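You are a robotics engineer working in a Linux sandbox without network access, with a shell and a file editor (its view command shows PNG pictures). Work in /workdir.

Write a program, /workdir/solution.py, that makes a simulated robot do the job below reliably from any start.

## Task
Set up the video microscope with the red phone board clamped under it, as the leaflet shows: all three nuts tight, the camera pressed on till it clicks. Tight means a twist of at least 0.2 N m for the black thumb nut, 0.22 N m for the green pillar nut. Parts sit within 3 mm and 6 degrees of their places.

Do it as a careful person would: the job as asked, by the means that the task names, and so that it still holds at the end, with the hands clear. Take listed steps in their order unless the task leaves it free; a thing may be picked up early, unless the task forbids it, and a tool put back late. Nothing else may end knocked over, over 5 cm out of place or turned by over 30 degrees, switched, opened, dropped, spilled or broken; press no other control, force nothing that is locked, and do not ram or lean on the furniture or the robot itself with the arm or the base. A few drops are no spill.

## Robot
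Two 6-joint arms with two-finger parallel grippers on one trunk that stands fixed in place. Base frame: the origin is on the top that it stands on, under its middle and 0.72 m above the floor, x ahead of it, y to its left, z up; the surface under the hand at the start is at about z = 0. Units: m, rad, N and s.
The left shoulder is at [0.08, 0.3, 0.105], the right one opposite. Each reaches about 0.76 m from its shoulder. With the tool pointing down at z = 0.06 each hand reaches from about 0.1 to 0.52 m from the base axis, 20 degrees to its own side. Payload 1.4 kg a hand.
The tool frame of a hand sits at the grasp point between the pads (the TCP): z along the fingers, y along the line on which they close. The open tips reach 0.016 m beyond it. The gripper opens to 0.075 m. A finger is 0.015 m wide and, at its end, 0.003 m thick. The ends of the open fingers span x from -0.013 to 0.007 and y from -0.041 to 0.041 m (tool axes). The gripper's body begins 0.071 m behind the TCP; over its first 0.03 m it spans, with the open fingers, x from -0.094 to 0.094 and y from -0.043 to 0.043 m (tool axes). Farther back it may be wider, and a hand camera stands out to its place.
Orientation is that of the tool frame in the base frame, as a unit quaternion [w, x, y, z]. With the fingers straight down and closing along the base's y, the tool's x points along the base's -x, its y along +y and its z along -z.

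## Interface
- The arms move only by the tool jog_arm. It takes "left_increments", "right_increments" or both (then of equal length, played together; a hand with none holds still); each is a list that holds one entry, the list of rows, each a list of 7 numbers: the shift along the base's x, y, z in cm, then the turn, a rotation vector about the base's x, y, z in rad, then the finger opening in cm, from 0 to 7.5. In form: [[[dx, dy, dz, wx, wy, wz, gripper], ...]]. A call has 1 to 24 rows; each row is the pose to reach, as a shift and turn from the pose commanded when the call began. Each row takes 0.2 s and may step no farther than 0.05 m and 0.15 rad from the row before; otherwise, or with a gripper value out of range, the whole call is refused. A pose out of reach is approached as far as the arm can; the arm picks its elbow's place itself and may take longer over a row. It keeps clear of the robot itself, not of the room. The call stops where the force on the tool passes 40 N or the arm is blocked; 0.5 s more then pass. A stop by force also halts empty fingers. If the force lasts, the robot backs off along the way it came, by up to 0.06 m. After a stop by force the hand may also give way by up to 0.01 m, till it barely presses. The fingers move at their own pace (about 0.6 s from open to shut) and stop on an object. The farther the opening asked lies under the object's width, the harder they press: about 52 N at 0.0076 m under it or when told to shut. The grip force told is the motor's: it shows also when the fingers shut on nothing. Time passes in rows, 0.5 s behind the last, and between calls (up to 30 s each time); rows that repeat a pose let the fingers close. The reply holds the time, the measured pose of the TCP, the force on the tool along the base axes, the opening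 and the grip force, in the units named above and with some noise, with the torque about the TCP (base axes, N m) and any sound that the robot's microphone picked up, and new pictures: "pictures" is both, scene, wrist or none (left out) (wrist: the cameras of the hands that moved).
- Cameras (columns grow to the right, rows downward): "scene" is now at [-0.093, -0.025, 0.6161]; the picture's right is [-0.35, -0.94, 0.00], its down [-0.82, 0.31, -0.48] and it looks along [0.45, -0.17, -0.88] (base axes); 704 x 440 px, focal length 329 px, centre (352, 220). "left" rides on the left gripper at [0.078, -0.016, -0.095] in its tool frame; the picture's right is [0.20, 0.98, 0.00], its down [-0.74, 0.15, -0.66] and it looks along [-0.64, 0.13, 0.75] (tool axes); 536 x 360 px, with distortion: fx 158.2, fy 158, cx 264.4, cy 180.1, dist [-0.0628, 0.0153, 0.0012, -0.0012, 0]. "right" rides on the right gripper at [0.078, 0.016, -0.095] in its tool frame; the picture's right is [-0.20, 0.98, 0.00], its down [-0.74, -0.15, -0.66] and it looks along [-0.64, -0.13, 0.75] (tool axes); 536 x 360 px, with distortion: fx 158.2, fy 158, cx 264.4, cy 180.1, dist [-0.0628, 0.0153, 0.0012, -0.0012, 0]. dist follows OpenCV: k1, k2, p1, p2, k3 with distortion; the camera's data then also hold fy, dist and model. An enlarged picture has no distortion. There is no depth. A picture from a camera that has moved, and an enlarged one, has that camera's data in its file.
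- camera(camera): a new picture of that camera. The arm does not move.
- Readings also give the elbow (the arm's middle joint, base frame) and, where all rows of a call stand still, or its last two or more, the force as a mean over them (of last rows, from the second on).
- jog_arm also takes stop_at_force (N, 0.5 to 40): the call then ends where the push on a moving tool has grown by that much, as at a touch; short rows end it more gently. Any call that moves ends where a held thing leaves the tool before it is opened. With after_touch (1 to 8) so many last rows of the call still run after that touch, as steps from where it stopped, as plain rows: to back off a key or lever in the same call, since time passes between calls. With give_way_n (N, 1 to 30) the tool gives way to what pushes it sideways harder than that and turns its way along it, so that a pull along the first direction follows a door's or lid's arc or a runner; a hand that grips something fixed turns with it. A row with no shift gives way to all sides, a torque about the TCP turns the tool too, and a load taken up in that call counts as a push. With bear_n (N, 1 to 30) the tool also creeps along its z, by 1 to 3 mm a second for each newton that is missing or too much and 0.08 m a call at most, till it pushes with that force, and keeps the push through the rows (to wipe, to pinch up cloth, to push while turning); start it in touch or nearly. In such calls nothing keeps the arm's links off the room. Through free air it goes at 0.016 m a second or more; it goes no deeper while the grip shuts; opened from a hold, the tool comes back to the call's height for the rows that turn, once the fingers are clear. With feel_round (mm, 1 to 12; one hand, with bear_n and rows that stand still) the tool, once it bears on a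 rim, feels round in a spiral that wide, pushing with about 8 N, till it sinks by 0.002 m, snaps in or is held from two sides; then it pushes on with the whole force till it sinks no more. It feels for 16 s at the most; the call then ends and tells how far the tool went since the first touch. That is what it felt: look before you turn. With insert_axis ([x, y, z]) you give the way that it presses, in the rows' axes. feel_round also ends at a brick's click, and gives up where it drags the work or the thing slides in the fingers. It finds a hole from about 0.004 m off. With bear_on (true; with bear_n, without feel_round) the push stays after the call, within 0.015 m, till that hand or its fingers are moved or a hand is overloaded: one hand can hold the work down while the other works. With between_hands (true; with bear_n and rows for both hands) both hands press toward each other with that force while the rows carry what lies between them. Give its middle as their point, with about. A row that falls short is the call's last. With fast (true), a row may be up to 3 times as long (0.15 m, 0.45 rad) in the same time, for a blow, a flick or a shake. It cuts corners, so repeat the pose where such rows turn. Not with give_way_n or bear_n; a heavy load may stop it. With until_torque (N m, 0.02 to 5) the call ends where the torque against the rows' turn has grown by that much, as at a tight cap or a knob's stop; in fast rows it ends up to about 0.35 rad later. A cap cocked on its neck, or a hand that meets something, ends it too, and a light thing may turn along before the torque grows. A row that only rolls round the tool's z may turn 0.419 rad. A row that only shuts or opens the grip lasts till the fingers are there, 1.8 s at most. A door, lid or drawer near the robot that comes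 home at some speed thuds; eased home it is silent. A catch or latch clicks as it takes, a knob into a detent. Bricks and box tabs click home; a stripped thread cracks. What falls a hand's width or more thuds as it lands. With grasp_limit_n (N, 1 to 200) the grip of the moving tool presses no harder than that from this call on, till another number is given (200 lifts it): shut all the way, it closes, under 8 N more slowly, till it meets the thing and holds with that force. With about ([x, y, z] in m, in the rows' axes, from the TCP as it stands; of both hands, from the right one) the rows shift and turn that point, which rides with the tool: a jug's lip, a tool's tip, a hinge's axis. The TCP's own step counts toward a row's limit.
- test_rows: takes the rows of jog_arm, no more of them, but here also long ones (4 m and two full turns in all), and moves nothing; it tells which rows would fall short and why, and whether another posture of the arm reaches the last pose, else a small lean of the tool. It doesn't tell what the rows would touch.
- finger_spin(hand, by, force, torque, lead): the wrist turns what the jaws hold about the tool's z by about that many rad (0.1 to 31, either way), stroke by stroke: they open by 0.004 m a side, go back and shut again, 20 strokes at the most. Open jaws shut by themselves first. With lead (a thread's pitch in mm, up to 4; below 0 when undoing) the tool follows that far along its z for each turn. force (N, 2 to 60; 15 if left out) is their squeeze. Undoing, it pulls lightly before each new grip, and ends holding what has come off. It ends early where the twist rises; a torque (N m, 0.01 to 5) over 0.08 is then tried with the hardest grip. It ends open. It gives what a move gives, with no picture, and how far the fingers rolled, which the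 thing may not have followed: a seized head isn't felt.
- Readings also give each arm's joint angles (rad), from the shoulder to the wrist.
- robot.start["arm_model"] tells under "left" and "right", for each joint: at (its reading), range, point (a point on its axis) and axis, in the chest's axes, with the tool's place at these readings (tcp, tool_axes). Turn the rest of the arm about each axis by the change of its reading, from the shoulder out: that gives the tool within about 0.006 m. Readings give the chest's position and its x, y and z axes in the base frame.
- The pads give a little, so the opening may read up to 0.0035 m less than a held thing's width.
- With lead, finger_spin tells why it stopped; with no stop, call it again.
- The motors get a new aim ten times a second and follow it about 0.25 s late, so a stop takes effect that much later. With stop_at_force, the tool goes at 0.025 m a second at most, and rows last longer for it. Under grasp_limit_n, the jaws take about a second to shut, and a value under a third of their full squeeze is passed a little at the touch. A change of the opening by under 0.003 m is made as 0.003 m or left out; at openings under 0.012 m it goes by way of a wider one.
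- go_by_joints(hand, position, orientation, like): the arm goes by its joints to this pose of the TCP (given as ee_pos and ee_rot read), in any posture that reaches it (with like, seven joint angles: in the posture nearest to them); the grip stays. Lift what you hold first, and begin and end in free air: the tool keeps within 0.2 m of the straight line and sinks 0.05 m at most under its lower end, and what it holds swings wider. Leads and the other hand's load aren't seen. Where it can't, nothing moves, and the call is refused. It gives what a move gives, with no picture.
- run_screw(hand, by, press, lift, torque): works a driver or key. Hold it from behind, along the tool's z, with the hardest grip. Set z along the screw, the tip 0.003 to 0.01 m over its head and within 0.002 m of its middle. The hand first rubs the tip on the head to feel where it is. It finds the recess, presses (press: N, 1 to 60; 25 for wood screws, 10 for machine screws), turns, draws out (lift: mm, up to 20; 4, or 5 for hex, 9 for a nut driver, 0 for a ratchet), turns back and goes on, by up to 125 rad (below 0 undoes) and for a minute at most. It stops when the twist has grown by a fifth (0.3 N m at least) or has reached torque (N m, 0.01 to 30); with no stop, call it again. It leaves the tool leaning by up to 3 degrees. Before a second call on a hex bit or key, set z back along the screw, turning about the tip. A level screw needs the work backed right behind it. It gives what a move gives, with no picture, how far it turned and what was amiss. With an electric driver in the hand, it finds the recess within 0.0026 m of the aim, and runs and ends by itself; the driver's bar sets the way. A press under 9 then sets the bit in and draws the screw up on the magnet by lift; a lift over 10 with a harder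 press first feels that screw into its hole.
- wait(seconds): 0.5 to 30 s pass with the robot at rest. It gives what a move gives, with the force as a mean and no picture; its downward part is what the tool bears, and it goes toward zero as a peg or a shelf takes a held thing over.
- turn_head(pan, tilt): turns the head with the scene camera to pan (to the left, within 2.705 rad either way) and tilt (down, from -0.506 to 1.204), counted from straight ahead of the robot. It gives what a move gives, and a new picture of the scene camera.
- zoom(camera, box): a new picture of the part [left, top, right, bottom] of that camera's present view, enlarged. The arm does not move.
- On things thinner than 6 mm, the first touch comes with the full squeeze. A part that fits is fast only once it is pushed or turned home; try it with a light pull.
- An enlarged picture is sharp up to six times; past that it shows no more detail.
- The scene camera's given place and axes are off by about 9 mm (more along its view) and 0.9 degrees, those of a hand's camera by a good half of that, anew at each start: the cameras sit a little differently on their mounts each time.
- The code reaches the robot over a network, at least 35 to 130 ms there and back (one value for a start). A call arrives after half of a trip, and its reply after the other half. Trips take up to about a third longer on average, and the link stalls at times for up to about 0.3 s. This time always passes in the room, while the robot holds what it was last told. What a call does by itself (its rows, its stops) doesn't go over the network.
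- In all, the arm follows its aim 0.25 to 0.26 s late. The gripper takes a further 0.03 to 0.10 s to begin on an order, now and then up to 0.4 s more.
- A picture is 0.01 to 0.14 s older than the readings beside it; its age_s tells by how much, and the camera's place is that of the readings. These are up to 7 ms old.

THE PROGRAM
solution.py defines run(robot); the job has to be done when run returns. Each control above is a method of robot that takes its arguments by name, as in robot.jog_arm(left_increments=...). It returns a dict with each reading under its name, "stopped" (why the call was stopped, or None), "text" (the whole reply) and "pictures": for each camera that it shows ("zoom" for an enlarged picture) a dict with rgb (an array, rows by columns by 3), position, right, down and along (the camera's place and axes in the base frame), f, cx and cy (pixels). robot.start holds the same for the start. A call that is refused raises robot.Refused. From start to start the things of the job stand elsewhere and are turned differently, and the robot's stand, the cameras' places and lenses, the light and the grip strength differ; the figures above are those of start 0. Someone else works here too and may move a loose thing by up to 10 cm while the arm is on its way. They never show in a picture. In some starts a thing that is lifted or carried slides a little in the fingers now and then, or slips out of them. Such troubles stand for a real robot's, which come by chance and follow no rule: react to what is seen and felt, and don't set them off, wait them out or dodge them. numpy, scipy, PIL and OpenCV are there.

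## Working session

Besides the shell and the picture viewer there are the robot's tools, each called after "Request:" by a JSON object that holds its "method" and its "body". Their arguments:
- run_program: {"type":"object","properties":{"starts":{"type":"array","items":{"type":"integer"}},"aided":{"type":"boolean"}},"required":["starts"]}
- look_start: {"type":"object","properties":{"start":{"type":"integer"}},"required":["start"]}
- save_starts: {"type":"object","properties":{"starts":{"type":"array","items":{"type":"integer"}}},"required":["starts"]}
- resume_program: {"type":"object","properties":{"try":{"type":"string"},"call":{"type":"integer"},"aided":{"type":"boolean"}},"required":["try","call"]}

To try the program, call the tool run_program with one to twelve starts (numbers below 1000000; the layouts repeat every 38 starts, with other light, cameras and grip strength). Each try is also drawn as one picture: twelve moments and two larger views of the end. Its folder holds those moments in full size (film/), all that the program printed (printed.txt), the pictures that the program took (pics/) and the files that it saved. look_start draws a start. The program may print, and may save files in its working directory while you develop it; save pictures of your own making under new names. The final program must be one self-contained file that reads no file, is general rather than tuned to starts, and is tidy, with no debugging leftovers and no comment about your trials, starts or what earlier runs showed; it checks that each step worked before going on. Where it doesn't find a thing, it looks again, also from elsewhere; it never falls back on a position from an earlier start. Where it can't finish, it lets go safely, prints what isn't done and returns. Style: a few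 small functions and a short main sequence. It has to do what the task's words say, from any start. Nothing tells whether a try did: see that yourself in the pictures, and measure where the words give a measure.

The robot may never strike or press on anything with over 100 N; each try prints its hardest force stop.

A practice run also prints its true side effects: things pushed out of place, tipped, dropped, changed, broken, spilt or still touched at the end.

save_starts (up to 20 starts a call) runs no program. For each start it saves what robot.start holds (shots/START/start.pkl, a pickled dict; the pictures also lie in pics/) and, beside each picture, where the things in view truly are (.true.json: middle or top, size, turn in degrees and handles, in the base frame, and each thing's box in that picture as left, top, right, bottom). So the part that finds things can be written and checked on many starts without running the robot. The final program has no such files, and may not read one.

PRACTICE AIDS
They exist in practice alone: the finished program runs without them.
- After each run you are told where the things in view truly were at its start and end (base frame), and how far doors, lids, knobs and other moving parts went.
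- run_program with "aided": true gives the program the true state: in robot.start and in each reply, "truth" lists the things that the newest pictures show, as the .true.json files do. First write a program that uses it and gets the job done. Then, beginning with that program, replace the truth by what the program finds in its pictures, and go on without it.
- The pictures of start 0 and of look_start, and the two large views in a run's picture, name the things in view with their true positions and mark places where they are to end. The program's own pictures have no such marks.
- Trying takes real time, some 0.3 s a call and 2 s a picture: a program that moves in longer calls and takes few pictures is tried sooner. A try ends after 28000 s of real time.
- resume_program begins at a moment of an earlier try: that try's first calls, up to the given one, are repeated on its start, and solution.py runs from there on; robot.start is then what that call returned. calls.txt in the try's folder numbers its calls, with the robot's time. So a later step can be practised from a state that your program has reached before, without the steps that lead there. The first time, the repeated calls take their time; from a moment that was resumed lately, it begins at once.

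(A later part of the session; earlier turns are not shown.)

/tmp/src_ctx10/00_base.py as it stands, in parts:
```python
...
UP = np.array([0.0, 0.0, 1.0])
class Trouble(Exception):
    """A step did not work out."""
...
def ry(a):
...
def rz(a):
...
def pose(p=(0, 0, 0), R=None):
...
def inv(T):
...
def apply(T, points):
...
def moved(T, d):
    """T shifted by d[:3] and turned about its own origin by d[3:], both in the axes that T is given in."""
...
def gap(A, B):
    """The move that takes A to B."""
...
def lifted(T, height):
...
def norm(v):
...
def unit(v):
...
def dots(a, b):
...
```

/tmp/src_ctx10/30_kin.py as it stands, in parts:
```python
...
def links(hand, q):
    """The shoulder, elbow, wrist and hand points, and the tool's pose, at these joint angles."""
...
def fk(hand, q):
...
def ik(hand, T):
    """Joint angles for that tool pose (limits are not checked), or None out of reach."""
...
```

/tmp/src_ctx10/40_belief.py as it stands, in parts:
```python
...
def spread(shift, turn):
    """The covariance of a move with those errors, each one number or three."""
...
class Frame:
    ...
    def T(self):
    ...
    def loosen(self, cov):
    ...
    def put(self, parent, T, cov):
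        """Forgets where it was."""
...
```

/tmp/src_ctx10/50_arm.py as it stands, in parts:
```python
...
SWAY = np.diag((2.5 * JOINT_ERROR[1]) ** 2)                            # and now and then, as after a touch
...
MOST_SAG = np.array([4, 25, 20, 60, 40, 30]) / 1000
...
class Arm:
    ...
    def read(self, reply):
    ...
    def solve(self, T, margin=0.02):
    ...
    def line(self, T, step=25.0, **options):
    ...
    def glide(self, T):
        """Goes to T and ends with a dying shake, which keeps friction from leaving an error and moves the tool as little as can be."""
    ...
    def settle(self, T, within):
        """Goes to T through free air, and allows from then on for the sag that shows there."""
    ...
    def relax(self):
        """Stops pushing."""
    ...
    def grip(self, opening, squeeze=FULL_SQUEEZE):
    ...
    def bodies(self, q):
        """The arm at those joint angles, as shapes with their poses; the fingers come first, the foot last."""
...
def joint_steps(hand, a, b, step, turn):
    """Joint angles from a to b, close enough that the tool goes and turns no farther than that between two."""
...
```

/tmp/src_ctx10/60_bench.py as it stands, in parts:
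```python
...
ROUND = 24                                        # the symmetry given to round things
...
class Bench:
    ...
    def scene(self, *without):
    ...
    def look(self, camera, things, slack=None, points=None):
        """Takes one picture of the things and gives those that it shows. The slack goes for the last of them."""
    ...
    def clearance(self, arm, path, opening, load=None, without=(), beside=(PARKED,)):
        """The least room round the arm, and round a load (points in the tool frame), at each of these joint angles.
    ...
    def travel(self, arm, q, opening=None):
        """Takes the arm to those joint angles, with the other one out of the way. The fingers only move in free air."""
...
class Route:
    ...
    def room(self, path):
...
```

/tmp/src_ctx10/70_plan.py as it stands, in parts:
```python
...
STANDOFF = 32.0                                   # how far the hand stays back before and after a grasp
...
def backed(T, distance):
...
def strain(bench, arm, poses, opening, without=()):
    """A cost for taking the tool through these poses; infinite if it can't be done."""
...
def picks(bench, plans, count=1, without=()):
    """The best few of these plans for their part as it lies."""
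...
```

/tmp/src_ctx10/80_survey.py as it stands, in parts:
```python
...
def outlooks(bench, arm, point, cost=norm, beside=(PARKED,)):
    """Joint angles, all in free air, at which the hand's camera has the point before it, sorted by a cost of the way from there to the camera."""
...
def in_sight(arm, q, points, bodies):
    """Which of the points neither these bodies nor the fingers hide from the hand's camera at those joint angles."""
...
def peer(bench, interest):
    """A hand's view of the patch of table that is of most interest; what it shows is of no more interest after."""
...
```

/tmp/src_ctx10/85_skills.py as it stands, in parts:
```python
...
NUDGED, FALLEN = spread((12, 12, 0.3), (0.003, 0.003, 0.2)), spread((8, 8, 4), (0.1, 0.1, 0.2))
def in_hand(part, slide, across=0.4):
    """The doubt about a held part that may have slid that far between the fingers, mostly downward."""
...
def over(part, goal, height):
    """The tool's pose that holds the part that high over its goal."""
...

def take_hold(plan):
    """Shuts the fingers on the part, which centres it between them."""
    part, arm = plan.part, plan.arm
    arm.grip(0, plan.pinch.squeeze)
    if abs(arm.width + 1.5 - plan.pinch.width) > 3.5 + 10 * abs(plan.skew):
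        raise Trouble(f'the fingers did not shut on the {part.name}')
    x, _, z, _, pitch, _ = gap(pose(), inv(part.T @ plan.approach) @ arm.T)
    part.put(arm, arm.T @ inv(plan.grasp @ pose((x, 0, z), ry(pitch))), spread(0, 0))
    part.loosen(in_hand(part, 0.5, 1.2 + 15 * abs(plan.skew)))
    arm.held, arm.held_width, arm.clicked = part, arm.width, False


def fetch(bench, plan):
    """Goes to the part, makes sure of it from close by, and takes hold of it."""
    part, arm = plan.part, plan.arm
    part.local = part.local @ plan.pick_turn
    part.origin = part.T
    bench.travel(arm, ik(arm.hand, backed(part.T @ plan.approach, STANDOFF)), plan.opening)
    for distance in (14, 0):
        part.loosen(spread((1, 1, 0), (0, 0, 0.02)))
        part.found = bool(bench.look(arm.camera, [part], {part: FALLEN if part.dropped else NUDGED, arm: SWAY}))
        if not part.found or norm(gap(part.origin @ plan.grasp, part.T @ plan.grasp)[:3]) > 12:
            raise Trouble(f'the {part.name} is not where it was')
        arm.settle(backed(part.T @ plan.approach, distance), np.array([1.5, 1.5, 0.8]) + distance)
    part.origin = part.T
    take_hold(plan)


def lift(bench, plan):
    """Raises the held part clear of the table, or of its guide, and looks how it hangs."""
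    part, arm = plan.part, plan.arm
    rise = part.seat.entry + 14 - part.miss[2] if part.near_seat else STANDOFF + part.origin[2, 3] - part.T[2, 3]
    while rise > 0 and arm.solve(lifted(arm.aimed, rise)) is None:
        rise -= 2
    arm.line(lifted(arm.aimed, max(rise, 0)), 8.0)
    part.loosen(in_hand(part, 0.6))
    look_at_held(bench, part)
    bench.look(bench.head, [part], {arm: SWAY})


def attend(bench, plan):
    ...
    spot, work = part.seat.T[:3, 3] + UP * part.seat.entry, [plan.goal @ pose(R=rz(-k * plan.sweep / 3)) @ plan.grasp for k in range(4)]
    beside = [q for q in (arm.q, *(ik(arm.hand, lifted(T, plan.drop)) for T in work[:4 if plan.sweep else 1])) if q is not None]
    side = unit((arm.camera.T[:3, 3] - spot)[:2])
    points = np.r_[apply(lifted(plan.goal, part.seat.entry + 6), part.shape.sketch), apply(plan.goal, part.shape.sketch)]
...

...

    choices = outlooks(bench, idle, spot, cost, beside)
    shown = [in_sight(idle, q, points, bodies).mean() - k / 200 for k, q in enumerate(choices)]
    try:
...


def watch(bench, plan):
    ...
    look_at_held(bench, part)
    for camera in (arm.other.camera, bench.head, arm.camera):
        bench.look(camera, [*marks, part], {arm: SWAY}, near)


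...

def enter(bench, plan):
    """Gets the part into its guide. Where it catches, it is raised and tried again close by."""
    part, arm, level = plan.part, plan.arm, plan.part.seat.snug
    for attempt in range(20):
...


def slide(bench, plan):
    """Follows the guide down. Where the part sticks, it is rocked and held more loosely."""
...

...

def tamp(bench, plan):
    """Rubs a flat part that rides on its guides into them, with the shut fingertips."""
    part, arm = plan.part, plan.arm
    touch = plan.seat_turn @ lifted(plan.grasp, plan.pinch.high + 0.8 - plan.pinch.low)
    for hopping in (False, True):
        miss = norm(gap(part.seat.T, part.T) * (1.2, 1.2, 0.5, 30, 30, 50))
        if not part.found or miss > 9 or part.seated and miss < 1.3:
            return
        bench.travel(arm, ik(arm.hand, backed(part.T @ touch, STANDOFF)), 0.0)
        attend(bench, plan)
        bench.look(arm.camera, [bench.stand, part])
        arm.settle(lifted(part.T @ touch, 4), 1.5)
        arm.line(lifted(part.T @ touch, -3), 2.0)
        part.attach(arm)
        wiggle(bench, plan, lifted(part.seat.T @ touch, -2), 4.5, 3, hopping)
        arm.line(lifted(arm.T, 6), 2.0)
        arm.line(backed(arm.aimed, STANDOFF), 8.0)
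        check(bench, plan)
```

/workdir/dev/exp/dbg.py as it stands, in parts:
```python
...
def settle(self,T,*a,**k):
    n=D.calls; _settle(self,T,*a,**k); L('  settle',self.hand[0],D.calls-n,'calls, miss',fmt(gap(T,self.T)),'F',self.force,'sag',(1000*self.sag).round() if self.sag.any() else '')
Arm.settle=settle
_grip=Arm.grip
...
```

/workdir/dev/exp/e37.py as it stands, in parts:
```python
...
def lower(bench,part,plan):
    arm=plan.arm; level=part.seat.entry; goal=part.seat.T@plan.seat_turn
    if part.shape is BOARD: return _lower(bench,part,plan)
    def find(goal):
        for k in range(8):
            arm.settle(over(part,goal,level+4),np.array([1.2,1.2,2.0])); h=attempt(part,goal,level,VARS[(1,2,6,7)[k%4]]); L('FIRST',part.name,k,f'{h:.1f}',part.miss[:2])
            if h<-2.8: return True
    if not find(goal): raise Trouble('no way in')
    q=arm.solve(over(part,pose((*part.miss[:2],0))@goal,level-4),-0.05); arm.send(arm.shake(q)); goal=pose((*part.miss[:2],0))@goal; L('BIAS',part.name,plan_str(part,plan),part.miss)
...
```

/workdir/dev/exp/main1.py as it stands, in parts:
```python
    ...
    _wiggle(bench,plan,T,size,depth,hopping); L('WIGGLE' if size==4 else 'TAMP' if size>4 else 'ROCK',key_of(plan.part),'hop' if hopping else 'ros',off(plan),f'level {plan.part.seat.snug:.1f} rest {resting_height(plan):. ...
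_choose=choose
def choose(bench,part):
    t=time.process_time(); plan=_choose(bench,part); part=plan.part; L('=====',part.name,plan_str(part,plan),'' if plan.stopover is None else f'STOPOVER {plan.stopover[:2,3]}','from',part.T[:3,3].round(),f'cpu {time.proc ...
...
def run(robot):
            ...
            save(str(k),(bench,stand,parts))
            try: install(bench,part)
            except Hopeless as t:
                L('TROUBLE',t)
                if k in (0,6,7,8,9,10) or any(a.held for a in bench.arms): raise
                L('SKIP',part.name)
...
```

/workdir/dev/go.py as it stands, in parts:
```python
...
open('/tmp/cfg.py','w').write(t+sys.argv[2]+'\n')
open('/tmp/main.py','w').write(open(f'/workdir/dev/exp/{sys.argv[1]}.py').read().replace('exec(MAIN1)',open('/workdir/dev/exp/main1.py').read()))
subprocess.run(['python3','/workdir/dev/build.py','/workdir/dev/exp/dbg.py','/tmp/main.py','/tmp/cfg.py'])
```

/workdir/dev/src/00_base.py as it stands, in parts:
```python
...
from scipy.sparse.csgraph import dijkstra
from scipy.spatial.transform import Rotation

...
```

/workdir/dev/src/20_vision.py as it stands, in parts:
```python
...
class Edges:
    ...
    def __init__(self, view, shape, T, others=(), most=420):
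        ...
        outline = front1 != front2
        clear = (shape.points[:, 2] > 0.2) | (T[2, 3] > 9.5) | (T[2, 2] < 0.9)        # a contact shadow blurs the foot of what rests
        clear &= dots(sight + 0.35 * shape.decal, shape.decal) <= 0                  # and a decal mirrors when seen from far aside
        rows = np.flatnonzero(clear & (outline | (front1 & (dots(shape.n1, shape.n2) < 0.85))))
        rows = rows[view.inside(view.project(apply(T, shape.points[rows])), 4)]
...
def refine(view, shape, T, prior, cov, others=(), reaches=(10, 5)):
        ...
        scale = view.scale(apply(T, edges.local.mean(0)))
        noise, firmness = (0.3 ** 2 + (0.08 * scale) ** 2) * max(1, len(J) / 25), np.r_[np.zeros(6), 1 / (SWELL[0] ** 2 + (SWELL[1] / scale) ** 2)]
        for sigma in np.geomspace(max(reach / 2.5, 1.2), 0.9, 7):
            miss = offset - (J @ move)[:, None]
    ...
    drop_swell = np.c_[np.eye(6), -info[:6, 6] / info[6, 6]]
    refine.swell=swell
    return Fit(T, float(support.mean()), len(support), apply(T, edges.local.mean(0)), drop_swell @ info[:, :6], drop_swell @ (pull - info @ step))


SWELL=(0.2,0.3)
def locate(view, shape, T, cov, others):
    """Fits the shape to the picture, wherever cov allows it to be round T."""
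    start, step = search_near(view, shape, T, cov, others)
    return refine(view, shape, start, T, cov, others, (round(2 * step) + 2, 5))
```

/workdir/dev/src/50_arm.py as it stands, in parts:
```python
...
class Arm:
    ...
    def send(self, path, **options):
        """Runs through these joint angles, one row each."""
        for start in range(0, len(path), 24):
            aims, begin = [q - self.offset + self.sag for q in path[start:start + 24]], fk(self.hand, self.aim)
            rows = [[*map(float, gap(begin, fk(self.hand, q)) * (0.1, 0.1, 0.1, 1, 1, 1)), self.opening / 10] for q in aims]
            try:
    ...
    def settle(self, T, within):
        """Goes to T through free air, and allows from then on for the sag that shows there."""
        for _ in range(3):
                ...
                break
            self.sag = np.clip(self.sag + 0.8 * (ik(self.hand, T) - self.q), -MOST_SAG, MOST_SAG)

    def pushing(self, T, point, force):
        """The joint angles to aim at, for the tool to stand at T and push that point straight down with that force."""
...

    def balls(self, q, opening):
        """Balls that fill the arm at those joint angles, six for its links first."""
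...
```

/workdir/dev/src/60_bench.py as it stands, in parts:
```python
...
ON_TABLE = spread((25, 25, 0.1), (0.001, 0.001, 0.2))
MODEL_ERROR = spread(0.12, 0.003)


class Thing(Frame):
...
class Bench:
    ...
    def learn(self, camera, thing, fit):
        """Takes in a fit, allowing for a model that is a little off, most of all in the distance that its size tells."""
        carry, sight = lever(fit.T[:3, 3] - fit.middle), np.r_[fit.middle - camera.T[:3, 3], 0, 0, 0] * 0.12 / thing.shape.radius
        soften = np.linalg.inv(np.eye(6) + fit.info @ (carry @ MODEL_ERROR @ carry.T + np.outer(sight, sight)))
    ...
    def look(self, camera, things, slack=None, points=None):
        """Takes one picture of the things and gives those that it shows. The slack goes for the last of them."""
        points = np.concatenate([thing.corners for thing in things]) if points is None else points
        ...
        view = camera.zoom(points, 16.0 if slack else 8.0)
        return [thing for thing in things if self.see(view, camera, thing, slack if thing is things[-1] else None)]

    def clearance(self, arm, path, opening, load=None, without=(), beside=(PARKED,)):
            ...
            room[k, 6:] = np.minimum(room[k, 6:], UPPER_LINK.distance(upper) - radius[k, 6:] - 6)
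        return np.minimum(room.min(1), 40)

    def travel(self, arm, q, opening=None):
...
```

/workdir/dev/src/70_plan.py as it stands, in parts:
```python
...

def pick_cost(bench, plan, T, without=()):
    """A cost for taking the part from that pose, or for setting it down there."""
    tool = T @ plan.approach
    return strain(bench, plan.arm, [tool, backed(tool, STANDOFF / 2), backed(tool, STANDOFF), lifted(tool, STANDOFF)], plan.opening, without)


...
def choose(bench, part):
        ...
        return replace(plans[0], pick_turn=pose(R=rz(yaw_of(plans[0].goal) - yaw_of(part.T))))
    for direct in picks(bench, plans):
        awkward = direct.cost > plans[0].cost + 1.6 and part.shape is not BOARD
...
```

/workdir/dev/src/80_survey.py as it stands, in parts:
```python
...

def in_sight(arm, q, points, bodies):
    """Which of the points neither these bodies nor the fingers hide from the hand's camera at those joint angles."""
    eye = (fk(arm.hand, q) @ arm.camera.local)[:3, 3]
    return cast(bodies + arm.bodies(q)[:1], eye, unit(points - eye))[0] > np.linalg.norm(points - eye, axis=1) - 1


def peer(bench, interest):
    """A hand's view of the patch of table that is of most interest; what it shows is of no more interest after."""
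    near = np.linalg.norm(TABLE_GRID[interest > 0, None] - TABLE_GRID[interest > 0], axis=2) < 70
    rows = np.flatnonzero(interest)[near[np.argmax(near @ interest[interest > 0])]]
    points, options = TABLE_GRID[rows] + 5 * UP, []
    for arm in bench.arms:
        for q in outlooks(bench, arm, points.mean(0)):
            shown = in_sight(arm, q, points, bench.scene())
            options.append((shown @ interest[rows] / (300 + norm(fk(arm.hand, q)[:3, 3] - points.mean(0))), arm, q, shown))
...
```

View /workdir/m.png

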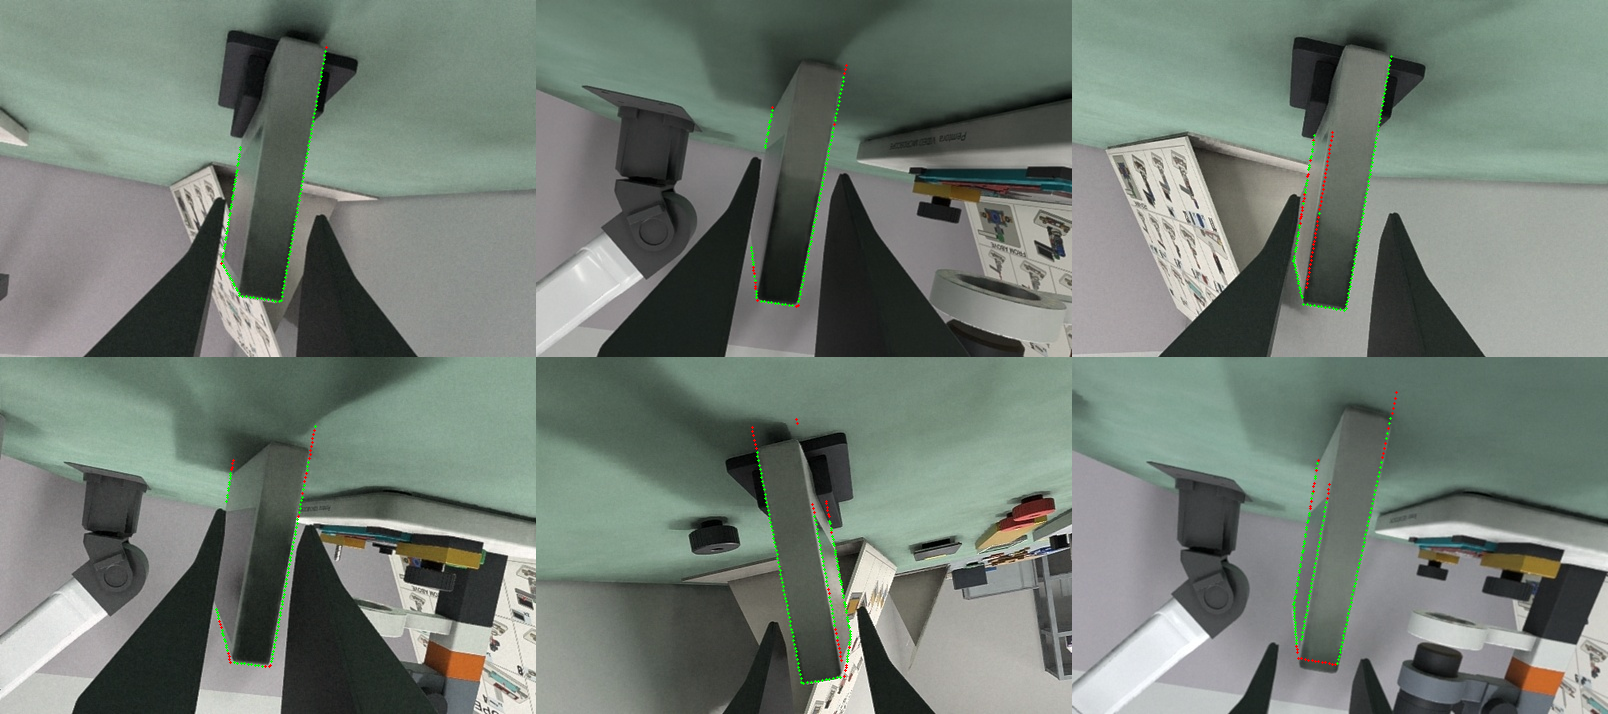

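```bash
cd /workdir; cat > /tmp/e.py <<'E'
exec(open('/workdir/dev/ed.py').read())
# vision
rep('20',"    refine.swell=swell\n","")
rep('20',"\n\nSWELL=(0.2,0.3)\n","\n")
rep('20',"""        noise, firmness = (0.3 ** 2 + (0.08 * scale) ** 2) * max(1, len(J) / 25), np.r_[np.zeros(6), 1 / (SWELL[0] ** 2 + (SWELL[1] / scale) ** 2)]
""","""        noise = (0.3 ** 2 + (0.08 * scale) ** 2) * max(1, len(J) / 25)
        firmness = np.r_[np.zeros(6), 1 / (0.2 ** 2 + (0.3 / scale) ** 2)]
""")
sub('20',"        clear = (shape.points[:, 2] > 0.2)","        rows = np.flatnonzero(clear","""        shadowed = (shape.points[:, 2] < 0.2) & (T[2, 3] < 9.5) & (T[2, 2] > 0.9) & ~shape.metal      # the foot of what rests
        mirroring = dots(sight + 0.35 * shape.decal, shape.decal) > 0                                 # a decal seen from far aside
""")
rep('20',"np.flatnonzero(clear & (outline","np.flatnonzero(~shadowed & ~mirroring & (outline")
rep('60',"* 0.12 / thing.shape.radius","* 0.2 / thing.shape.radius")
rep('60',"The slack goes for the last of them.","The slack goes for the first and the last.")
rep('60',"slack if thing is things[-1] else None","slack if thing in (things[0], things[-1]) else None")
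# the hands keep apart
rep('60',"""        return np.minimum(room.min(1), 40)
""","""        apart = cdist(np.concatenate([arm.spine(q) for q in path]), np.concatenate([arm.other.spine(q) for q in beside]))
        return np.minimum(room.min(1), apart.reshape(len(path), -1).min(1) - HANDS_APART).clip(max=40)
""")
rep('60',"MODEL_ERROR = spread(0.12, 0.003)\n","MODEL_ERROR = spread(0.12, 0.003)\nHANDS_APART = 195.0                               # the robot lets their axes come no closer\n")
rep('00',"from scipy.spatial.transform","from scipy.spatial.distance import cdist\nfrom scipy.spatial.transform")
rep('50',"""    def balls(self, q, opening):""","""    def spine(self, q):
        \"\"\"Points along the hand's axis at those joint angles.\"\"\"
        *_, root, T = links(self.hand, q)
        return np.linspace(root, T[:3, 3], 4)

    def balls(self, q, opening):""")
rep('85',"""    beside = [q for q in (arm.q, *(ik(arm.hand, lifted(T, plan.drop)) for T in work[:4 if plan.sweep else 1])) if q is not None]
""","""    beside = [arm.q, *(ik(arm.hand, backed(lifted(T, plan.drop), back)) for T in work[:4 if plan.sweep else 1] for back in (0, STANDOFF))]
""")
rep('85',"outlooks(bench, idle, spot, cost, beside)","outlooks(bench, idle, spot, cost, [q for q in beside if q is not None])")
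# rows never step too far
sub('50',"        for start in range(0, len(path), 24):","            rows = [[","""        while path:
            aims, begin = [q - self.offset + self.sag for q in path[:24]], fk(self.hand, self.aim)
            lead = joint_steps(self.hand, self.aim, aims[0], 46.0, 0.142)[1:-1]
            aims, path = (lead + aims)[:24], path[24 - len(lead):]
""")
# sight lines
rep('70',"""    tool = T @ plan.approach
    return strain(bench, plan.arm, [tool, backed(tool, STANDOFF / 2), backed(tool, STANDOFF), lifted(tool, STANDOFF)], plan.opening, without)
""","""    arm, tool = plan.arm, T @ plan.approach
    cost = strain(bench, arm, [tool, backed(tool, STANDOFF / 2), backed(tool, STANDOFF), lifted(tool, STANDOFF)], plan.opening, without)
    return cost + 2.0 * (cost < np.inf and hidden(bench, plan, ik(arm.hand, backed(tool, STANDOFF)), T))
""")
rep('70',"def pick_cost(",'''def in_sight(arm, q, points, bodies):
    """Which of the points these bodies do not hide from the hand's camera at those joint angles."""
    eye = (fk(arm.hand, q) @ arm.camera.local)[:3, 3]
    return cast(bodies, eye, unit(points - eye))[0] > np.linalg.norm(points - eye, axis=1) - 1


def hidden(bench, plan, q, T):
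    """Whether other things hide most of the part, at that pose, from the hand's camera at those joint angles."""
    return in_sight(plan.arm, q, apply(T, plan.part.shape.sketch), bench.scene(plan.part)).mean() < 0.45


def pick_cost(''')
sub('80',"def in_sight(","def peer(","")
rep('80',"in_sight(arm, q, points, bench.scene())","in_sight(arm, q, points, bench.scene() + arm.bodies(q)[:1])")
rep('85',"in_sight(idle, q, points, bodies)","in_sight(idle, q, points, bodies + idle.bodies(q)[:1])")
rep('70',"    for direct in picks(bench, plans):","    for direct in picks(bench, plans, without=[part.seat.host] * (part.shape is BOARD)):")
sub('85',"def take_hold(","def lift(",'''def take_hold(plan):
    """Shuts the fingers on the part. That centres it between them, and squares it up unless it jams on its edges."""
    part, arm = plan.part, plan.arm
    arm.grip(0, plan.pinch.squeeze)
    excess = arm.width + 1.5 - plan.pinch.width
    if not -3.5 < excess < 3.5 + 22 * abs(plan.skew):
        raise Trouble(f'the fingers did not shut on the {part.name}')
    x, _, z, _, pitch, _ = gap(pose(), inv(part.T @ plan.approach) @ arm.T)
    part.put(arm, arm.T @ inv((plan.approach if excess > 5 else plan.grasp) @ pose((x, 0, z), ry(pitch))), spread(0, 0))
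    part.loosen(in_hand(part, 0.5, 1.2 + 15 * abs(plan.skew)) + spread(0, 0.1 * abs(plan.skew)))
    arm.held, arm.held_width, arm.clicked = part, arm.width, False


def make_sure(bench, plan):
    """Looks from the hand, or else from the head, whether the part still lies where the plan has it."""
    part, arm = plan.part, plan.arm
    part.loosen(spread((1, 1, 0), (0, 0, 0.02)))
    slack = {part: FALLEN if part.dropped else NUDGED}
    if hidden(bench, plan, arm.q, part.T):
        bench.look(bench.head, [part], slack)
    else:
        part.found = bool(bench.look(arm.camera, [part], {**slack, arm: SWAY}))
    if not part.found or norm(gap(part.origin @ plan.grasp, part.T @ plan.grasp)[:3]) > 12:
        raise Trouble(f'the {part.name} is not where it was')


def fetch(bench, plan):
    """Goes to the part, makes sure of it from close by, if need be over what is in the way, and takes hold of it."""
    part, arm = plan.part, plan.arm
    part.local = part.local @ plan.pick_turn
    part.origin = part.T
    before = backed(part.T @ plan.approach, STANDOFF)
    higher = (arm.solve(lifted(before, rise)) for rise in range(20, 140, 20) if hidden(bench, plan, ik(arm.hand, before), part.T))
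    for q in islice((q for q in higher if q is not None and not hidden(bench, plan, q, part.T) and bench.clearance(arm, [q], plan.opening)[0] > 5), 1):
        bench.travel(arm, q, plan.opening)
        make_sure(bench, plan)
    bench.travel(arm, ik(arm.hand, before), plan.opening)
    for distance in (14, 0):
        make_sure(bench, plan)
        if arm.settle(backed(part.T @ plan.approach, distance), np.array([1.5, 1.5, 0.8]) + distance) > 5 + distance:
            arm.line(backed(arm.T, STANDOFF - distance), 8.0)
            part.found = False
            raise Trouble(f'something is in the way at the {part.name}')
    part.origin = part.T
    take_hold(plan)


''')
rep('50','''and allows from then on for the sag that shows there."""''','''and allows from then on for the sag that shows there. Gives how far off it ends."""''')
rep('50',"""-MOST_SAG, MOST_SAG)
""","""-MOST_SAG, MOST_SAG)
        return norm(miss[:3])
""")
rep('85',"for camera in (arm.other.camera, bench.head, arm.camera):\n        bench.look(camera, [*marks","for camera in (arm.camera, arm.other.camera, bench.head):\n        bench.look(camera, [*marks")
# nuts
sub('85',"def enter(","def slide(",'''def beside_stud(plan, attempt):
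    """Feels whether a nut that has gone down hangs free instead of resting on its thread."""
    part, arm = plan.part, plan.arm
    arm.line(lifted(arm.T, -part.miss[2] - 2.5), 2.0)
    free = part.miss[2] < 2.3 - attempt / 3
    arm.relax()
    if free:
        arm.loosen(SWAY)
    return free


def enter(bench, plan):
    """Gets the part into its guide. Where it catches, it is raised and tried again close by."""
    part, arm, level = plan.part, plan.arm, plan.part.seat.snug
    for attempt in range(20):
        goal = pose(0.6 * math.sqrt(attempt) * rz(2.4 * attempt)[:, 0]) @ plan.goal
        arm.glide(over(part, goal, level + 4))
        end = min(resting_height(plan), level)
        wiggle(bench, plan, over(part, goal, level), 4.0, min(7, level - end + 4), (attempt + (part.symmetry == ROUND)) % 2)
        down = part.miss[2] < max(level - 3.2, end + 1.5 + attempt / 20)
        if down and not (part.seat.twist and beside_stud(plan, attempt)):
            return
        arm.line(lifted(arm.T, level + 6 - part.miss[2]), 4.0)
        if part.seat.twist and part.miss[2] < level - 1.5:
            return arm.relax()
        if down or attempt % 3 == 1:
            watch(bench, plan)
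    raise Trouble(f'the {part.name} does not go onto its guide')


def lay(bench, plan):
    """Holds a part that is too thin to feel its pocket just over it, and shifts it till it is seen to be in line."""
    part, arm = plan.part, plan.arm
    for attempt in range(5):
        arm.settle(over(part, plan.goal, max(resting_height(plan), 1.5) + 1.0), np.array([0.4, 0.4, 0.9]))
        watch(bench, plan)
        if np.abs(part.corners - apply(plan.goal, part.shape.corners))[:, :2].max() < 0.55 + attempt / 10:
            return


''')
rep('90',"""        enter(bench, plan)
        slide(bench, plan)
""","""        (lay if part.shape is BOARD else enter)(bench, plan)
        slide(bench, plan)
""")
sub('85',"def tamp(","$END$" if 0 else "        arm.line(lifted(arm.T, 6), 2.0)\n        arm.line(backed(arm.aimed, STANDOFF), 8.0)\n        check",'''def tamp(bench, plan):
    """Drags a flat part that rides on its guides into them with the shut fingertips, by the end that is farther out."""
    part, arm, ends = plan.part, plan.arm, np.array([(0, 45, 0), (0, -45, 0)])
    for _ in range(3):
        miss = norm(gap(part.seat.T, part.T) * (1.2, 1.2, 0.5, 30, 30, 50))
        if not part.found or miss > 12 or part.seated and miss < 1.3:
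            return
        ways = (apply(part.seat.T, ends) - apply(part.T, ends)) * (1, 1, 0)
        shares = dots(ways, ways) / np.sum(ways ** 2)
        way = shares @ ways
        touch = pose(0.6 * shares @ ends) @ plan.seat_turn @ lifted(plan.grasp, plan.pinch.high + 0.6 - plan.pinch.low)
        bench.travel(arm, ik(arm.hand, backed(part.T @ touch, STANDOFF)), 0.0)
        bench.look(arm.camera, [bench.stand, part], {arm: SWAY})
        arm.settle(lifted(part.T @ touch, 4), 1.5)
        arm.line(lifted(part.T @ touch, -3), 2.0)
        arm.line(pose(way + 8 * unit(way) - UP) @ arm.aimed, 0.8)
''')
E
python3 /tmp/e.py; sed -n '/^def tamp/,$p' dev/src/85_skills.py | tail -8; cat dev/ed.py; cat dev/plans.sh
```

```text
        arm.settle(lifted(part.T @ touch, 4), 1.5)
        arm.line(lifted(part.T @ touch, -3), 2.0)
        arm.line(pose(way + 8 * unit(way) - UP) @ arm.aimed, 0.8)
        arm.line(lifted(arm.T, 6), 2.0)
        arm.line(backed(arm.aimed, STANDOFF), 8.0)
        check(bench, plan)


def P(f): return f if '/' in f else next(__import__('glob').iglob('/workdir/dev/src/'+f+'*'))
def sub(f,a,b,new):
    f=P(f); s=open(f).read(); assert s.count(a)==1,(f,a,s.count(a)); i=s.index(a); j=s.index(b,i+1) if b else len(s); open(f,'w').write(s[:i]+new+s[j:])
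def rep(f,a,b):
    f=P(f); s=open(f).read(); assert s.count(a)==1,(f,a,s.count(a)); open(f,'w').write(s.replace(a,b))
#!/bin/bash
# plans.sh N... : dry runs, two at a time
cd /workdir; export OMP_NUM_THREADS=1
printf '%s\n' "$@" | xargs -P2 -I{} sh -c 'python3 dev/t_plan.py {} 2>&1 | tail -4 > /tmp/plan_{}.txt'
for n in "$@"; do cat /tmp/plan_$n.txt; done
```

```bash
cd /workdir; cat > /tmp/e.py <<'E'
exec(open('/workdir/dev/ed.py').read())
rep('90',"""        (lay if part.shape is BOARD else enter)(bench, plan)
        slide(bench, plan)
""","""        if part.shape is BOARD:
            lay(bench, plan)
        else:
            enter(bench, plan)
            slide(bench, plan)
""")
rep('/workdir/dev/exp/dbg.py',"n=D.calls; _settle(self,T,*a,**k); L(","n=D.calls; r=_settle(self,T,*a,**k); L(")
rep('/workdir/dev/exp/dbg.py',"if self.sag.any() else '')\n","if self.sag.any() else ''); return r\n")
rep('/workdir/dev/exp/main1.py',"_choose=choose\n","""_lay=lay; OFFSET=0
def lay(bench,plan):
    n=D.calls; _lay(bench,plan); L('LAID',D.calls-n,off(plan))
    if OFFSET and getattr(D,'laid',0)<3:
        D.laid=getattr(D,'laid',0)+1; e=np.random.default_rng().normal(0,OFFSET,3); plan.arm.glide(over(plan.part,moved(plan.goal,np.array([e[0],e[1],0,0,0,e[2]/70])),3)); L('FORCED',e)
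_beside=beside_stud
def beside_stud(plan,k):
    _r=plan.arm.relax
    def relax(): L('FELT',off(plan),'F',plan.arm.force); _r()
    plan.arm.relax=relax
    try: return _beside(plan,k)
    finally: del plan.arm.relax
_choose=choose
""")
rep('/workdir/dev/exp/main1.py',"            try: install(bench,part)\n","""            try:
                install(bench,part)
                for _ in range(3*(OFFSET>0 and k==1)): part.seated=False; part.failed=[]; install(bench,part)
""")
E
python3 /tmp/e.py; ATT=1 timeout 500 dev/plans.sh 5 8 2>&1 | cut -c1-1200; python3 dev/go.py main1 "TODO=[0,1]; TROUBLES=10; OFFSET=1.3"
```

```text
5 [ 176. -184.] -0deg 74s rows 6436: +cra 445/33 1s, +boa 435/30 1s, +cla 354/31 1s, !parked, +thu 406/18 1s, thum r0t40 VIA, +thu 375/25 1s, !parked, +lam 353/20 1s, oran r0t-20 VIA, !parked, +foc 354/16 1s, +bra 399/23 1s, !parked, +gre 412/24 2s, +len 364/20 1s, +cam 341/19 1s, !parked
8 [276. -85.] -0deg 148s rows 6513: +cra 400/28 1s, +boa 434/38 2s, +cla 427/19 1s, clam l0t30 VIA, +cla 411/35 1s, +thu 460/22 1s, !parked, +lon 436/25 1s, +lam 362/6 1s, +ora 379/9 1s, +foc 389/21 1s, +bra 398/28 1s, wash l0t30 c3.4 VIA, +was 446/27 4s, gree r0t0 VIA, +gre 383/21 2s, +len 326/25 1s, +cam 348/15 2s, !parked
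2522 lines
```

```bash
cd /workdir; ls; ls dev dev/src dev/exp; wc -l dev/src/*
```

```text
dev
leaf.png
m.png
m1.png
m2.png
pics
runs
shots
solution.py
start0
dev:
build.py
cache
ck.py
ed.py
exp
go.py
kin0.py
lib.py
log.sh
mock.py
mont.py
plans.sh
shapes_par.py
src
stand_fit.pkl
stands.json
sum.py
t_find.py
t_fing.py
t_fing2.py
t_kin.py
t_lie.py
t_obs.py
t_parts.py
t_plan.py
t_refit.py
t_seat.py
t_stand.py
t_stands.py
t_why.py
truth.py
util.py
views.py

dev/exp:
arm0.py
dbg.py
e10.py
e12.py
e14.py
e19.py
e26.py
e28.py
e32.py
e34.py
e35.py
e37.py
e38.py
e39.py
main1.py

dev/src:
00_base.py
10_solid.py
15_models.py
20_vision.py
25_search.py
30_kin.py
40_belief.py
50_arm.py
60_bench.py
70_plan.py
80_survey.py
85_skills.py
90_main.py
   107 dev/src/00_base.py
   128 dev/src/10_solid.py
   115 dev/src/15_models.py
   172 dev/src/20_vision.py
   139 dev/src/25_search.py
    49 dev/src/30_kin.py
    87 dev/src/40_belief.py
   272 dev/src/50_arm.py
   248 dev/src/60_bench.py
   347 dev/src/70_plan.py
   186 dev/src/80_survey.py
   332 dev/src/85_skills.py
   116 dev/src/90_main.py
  2298 total
```

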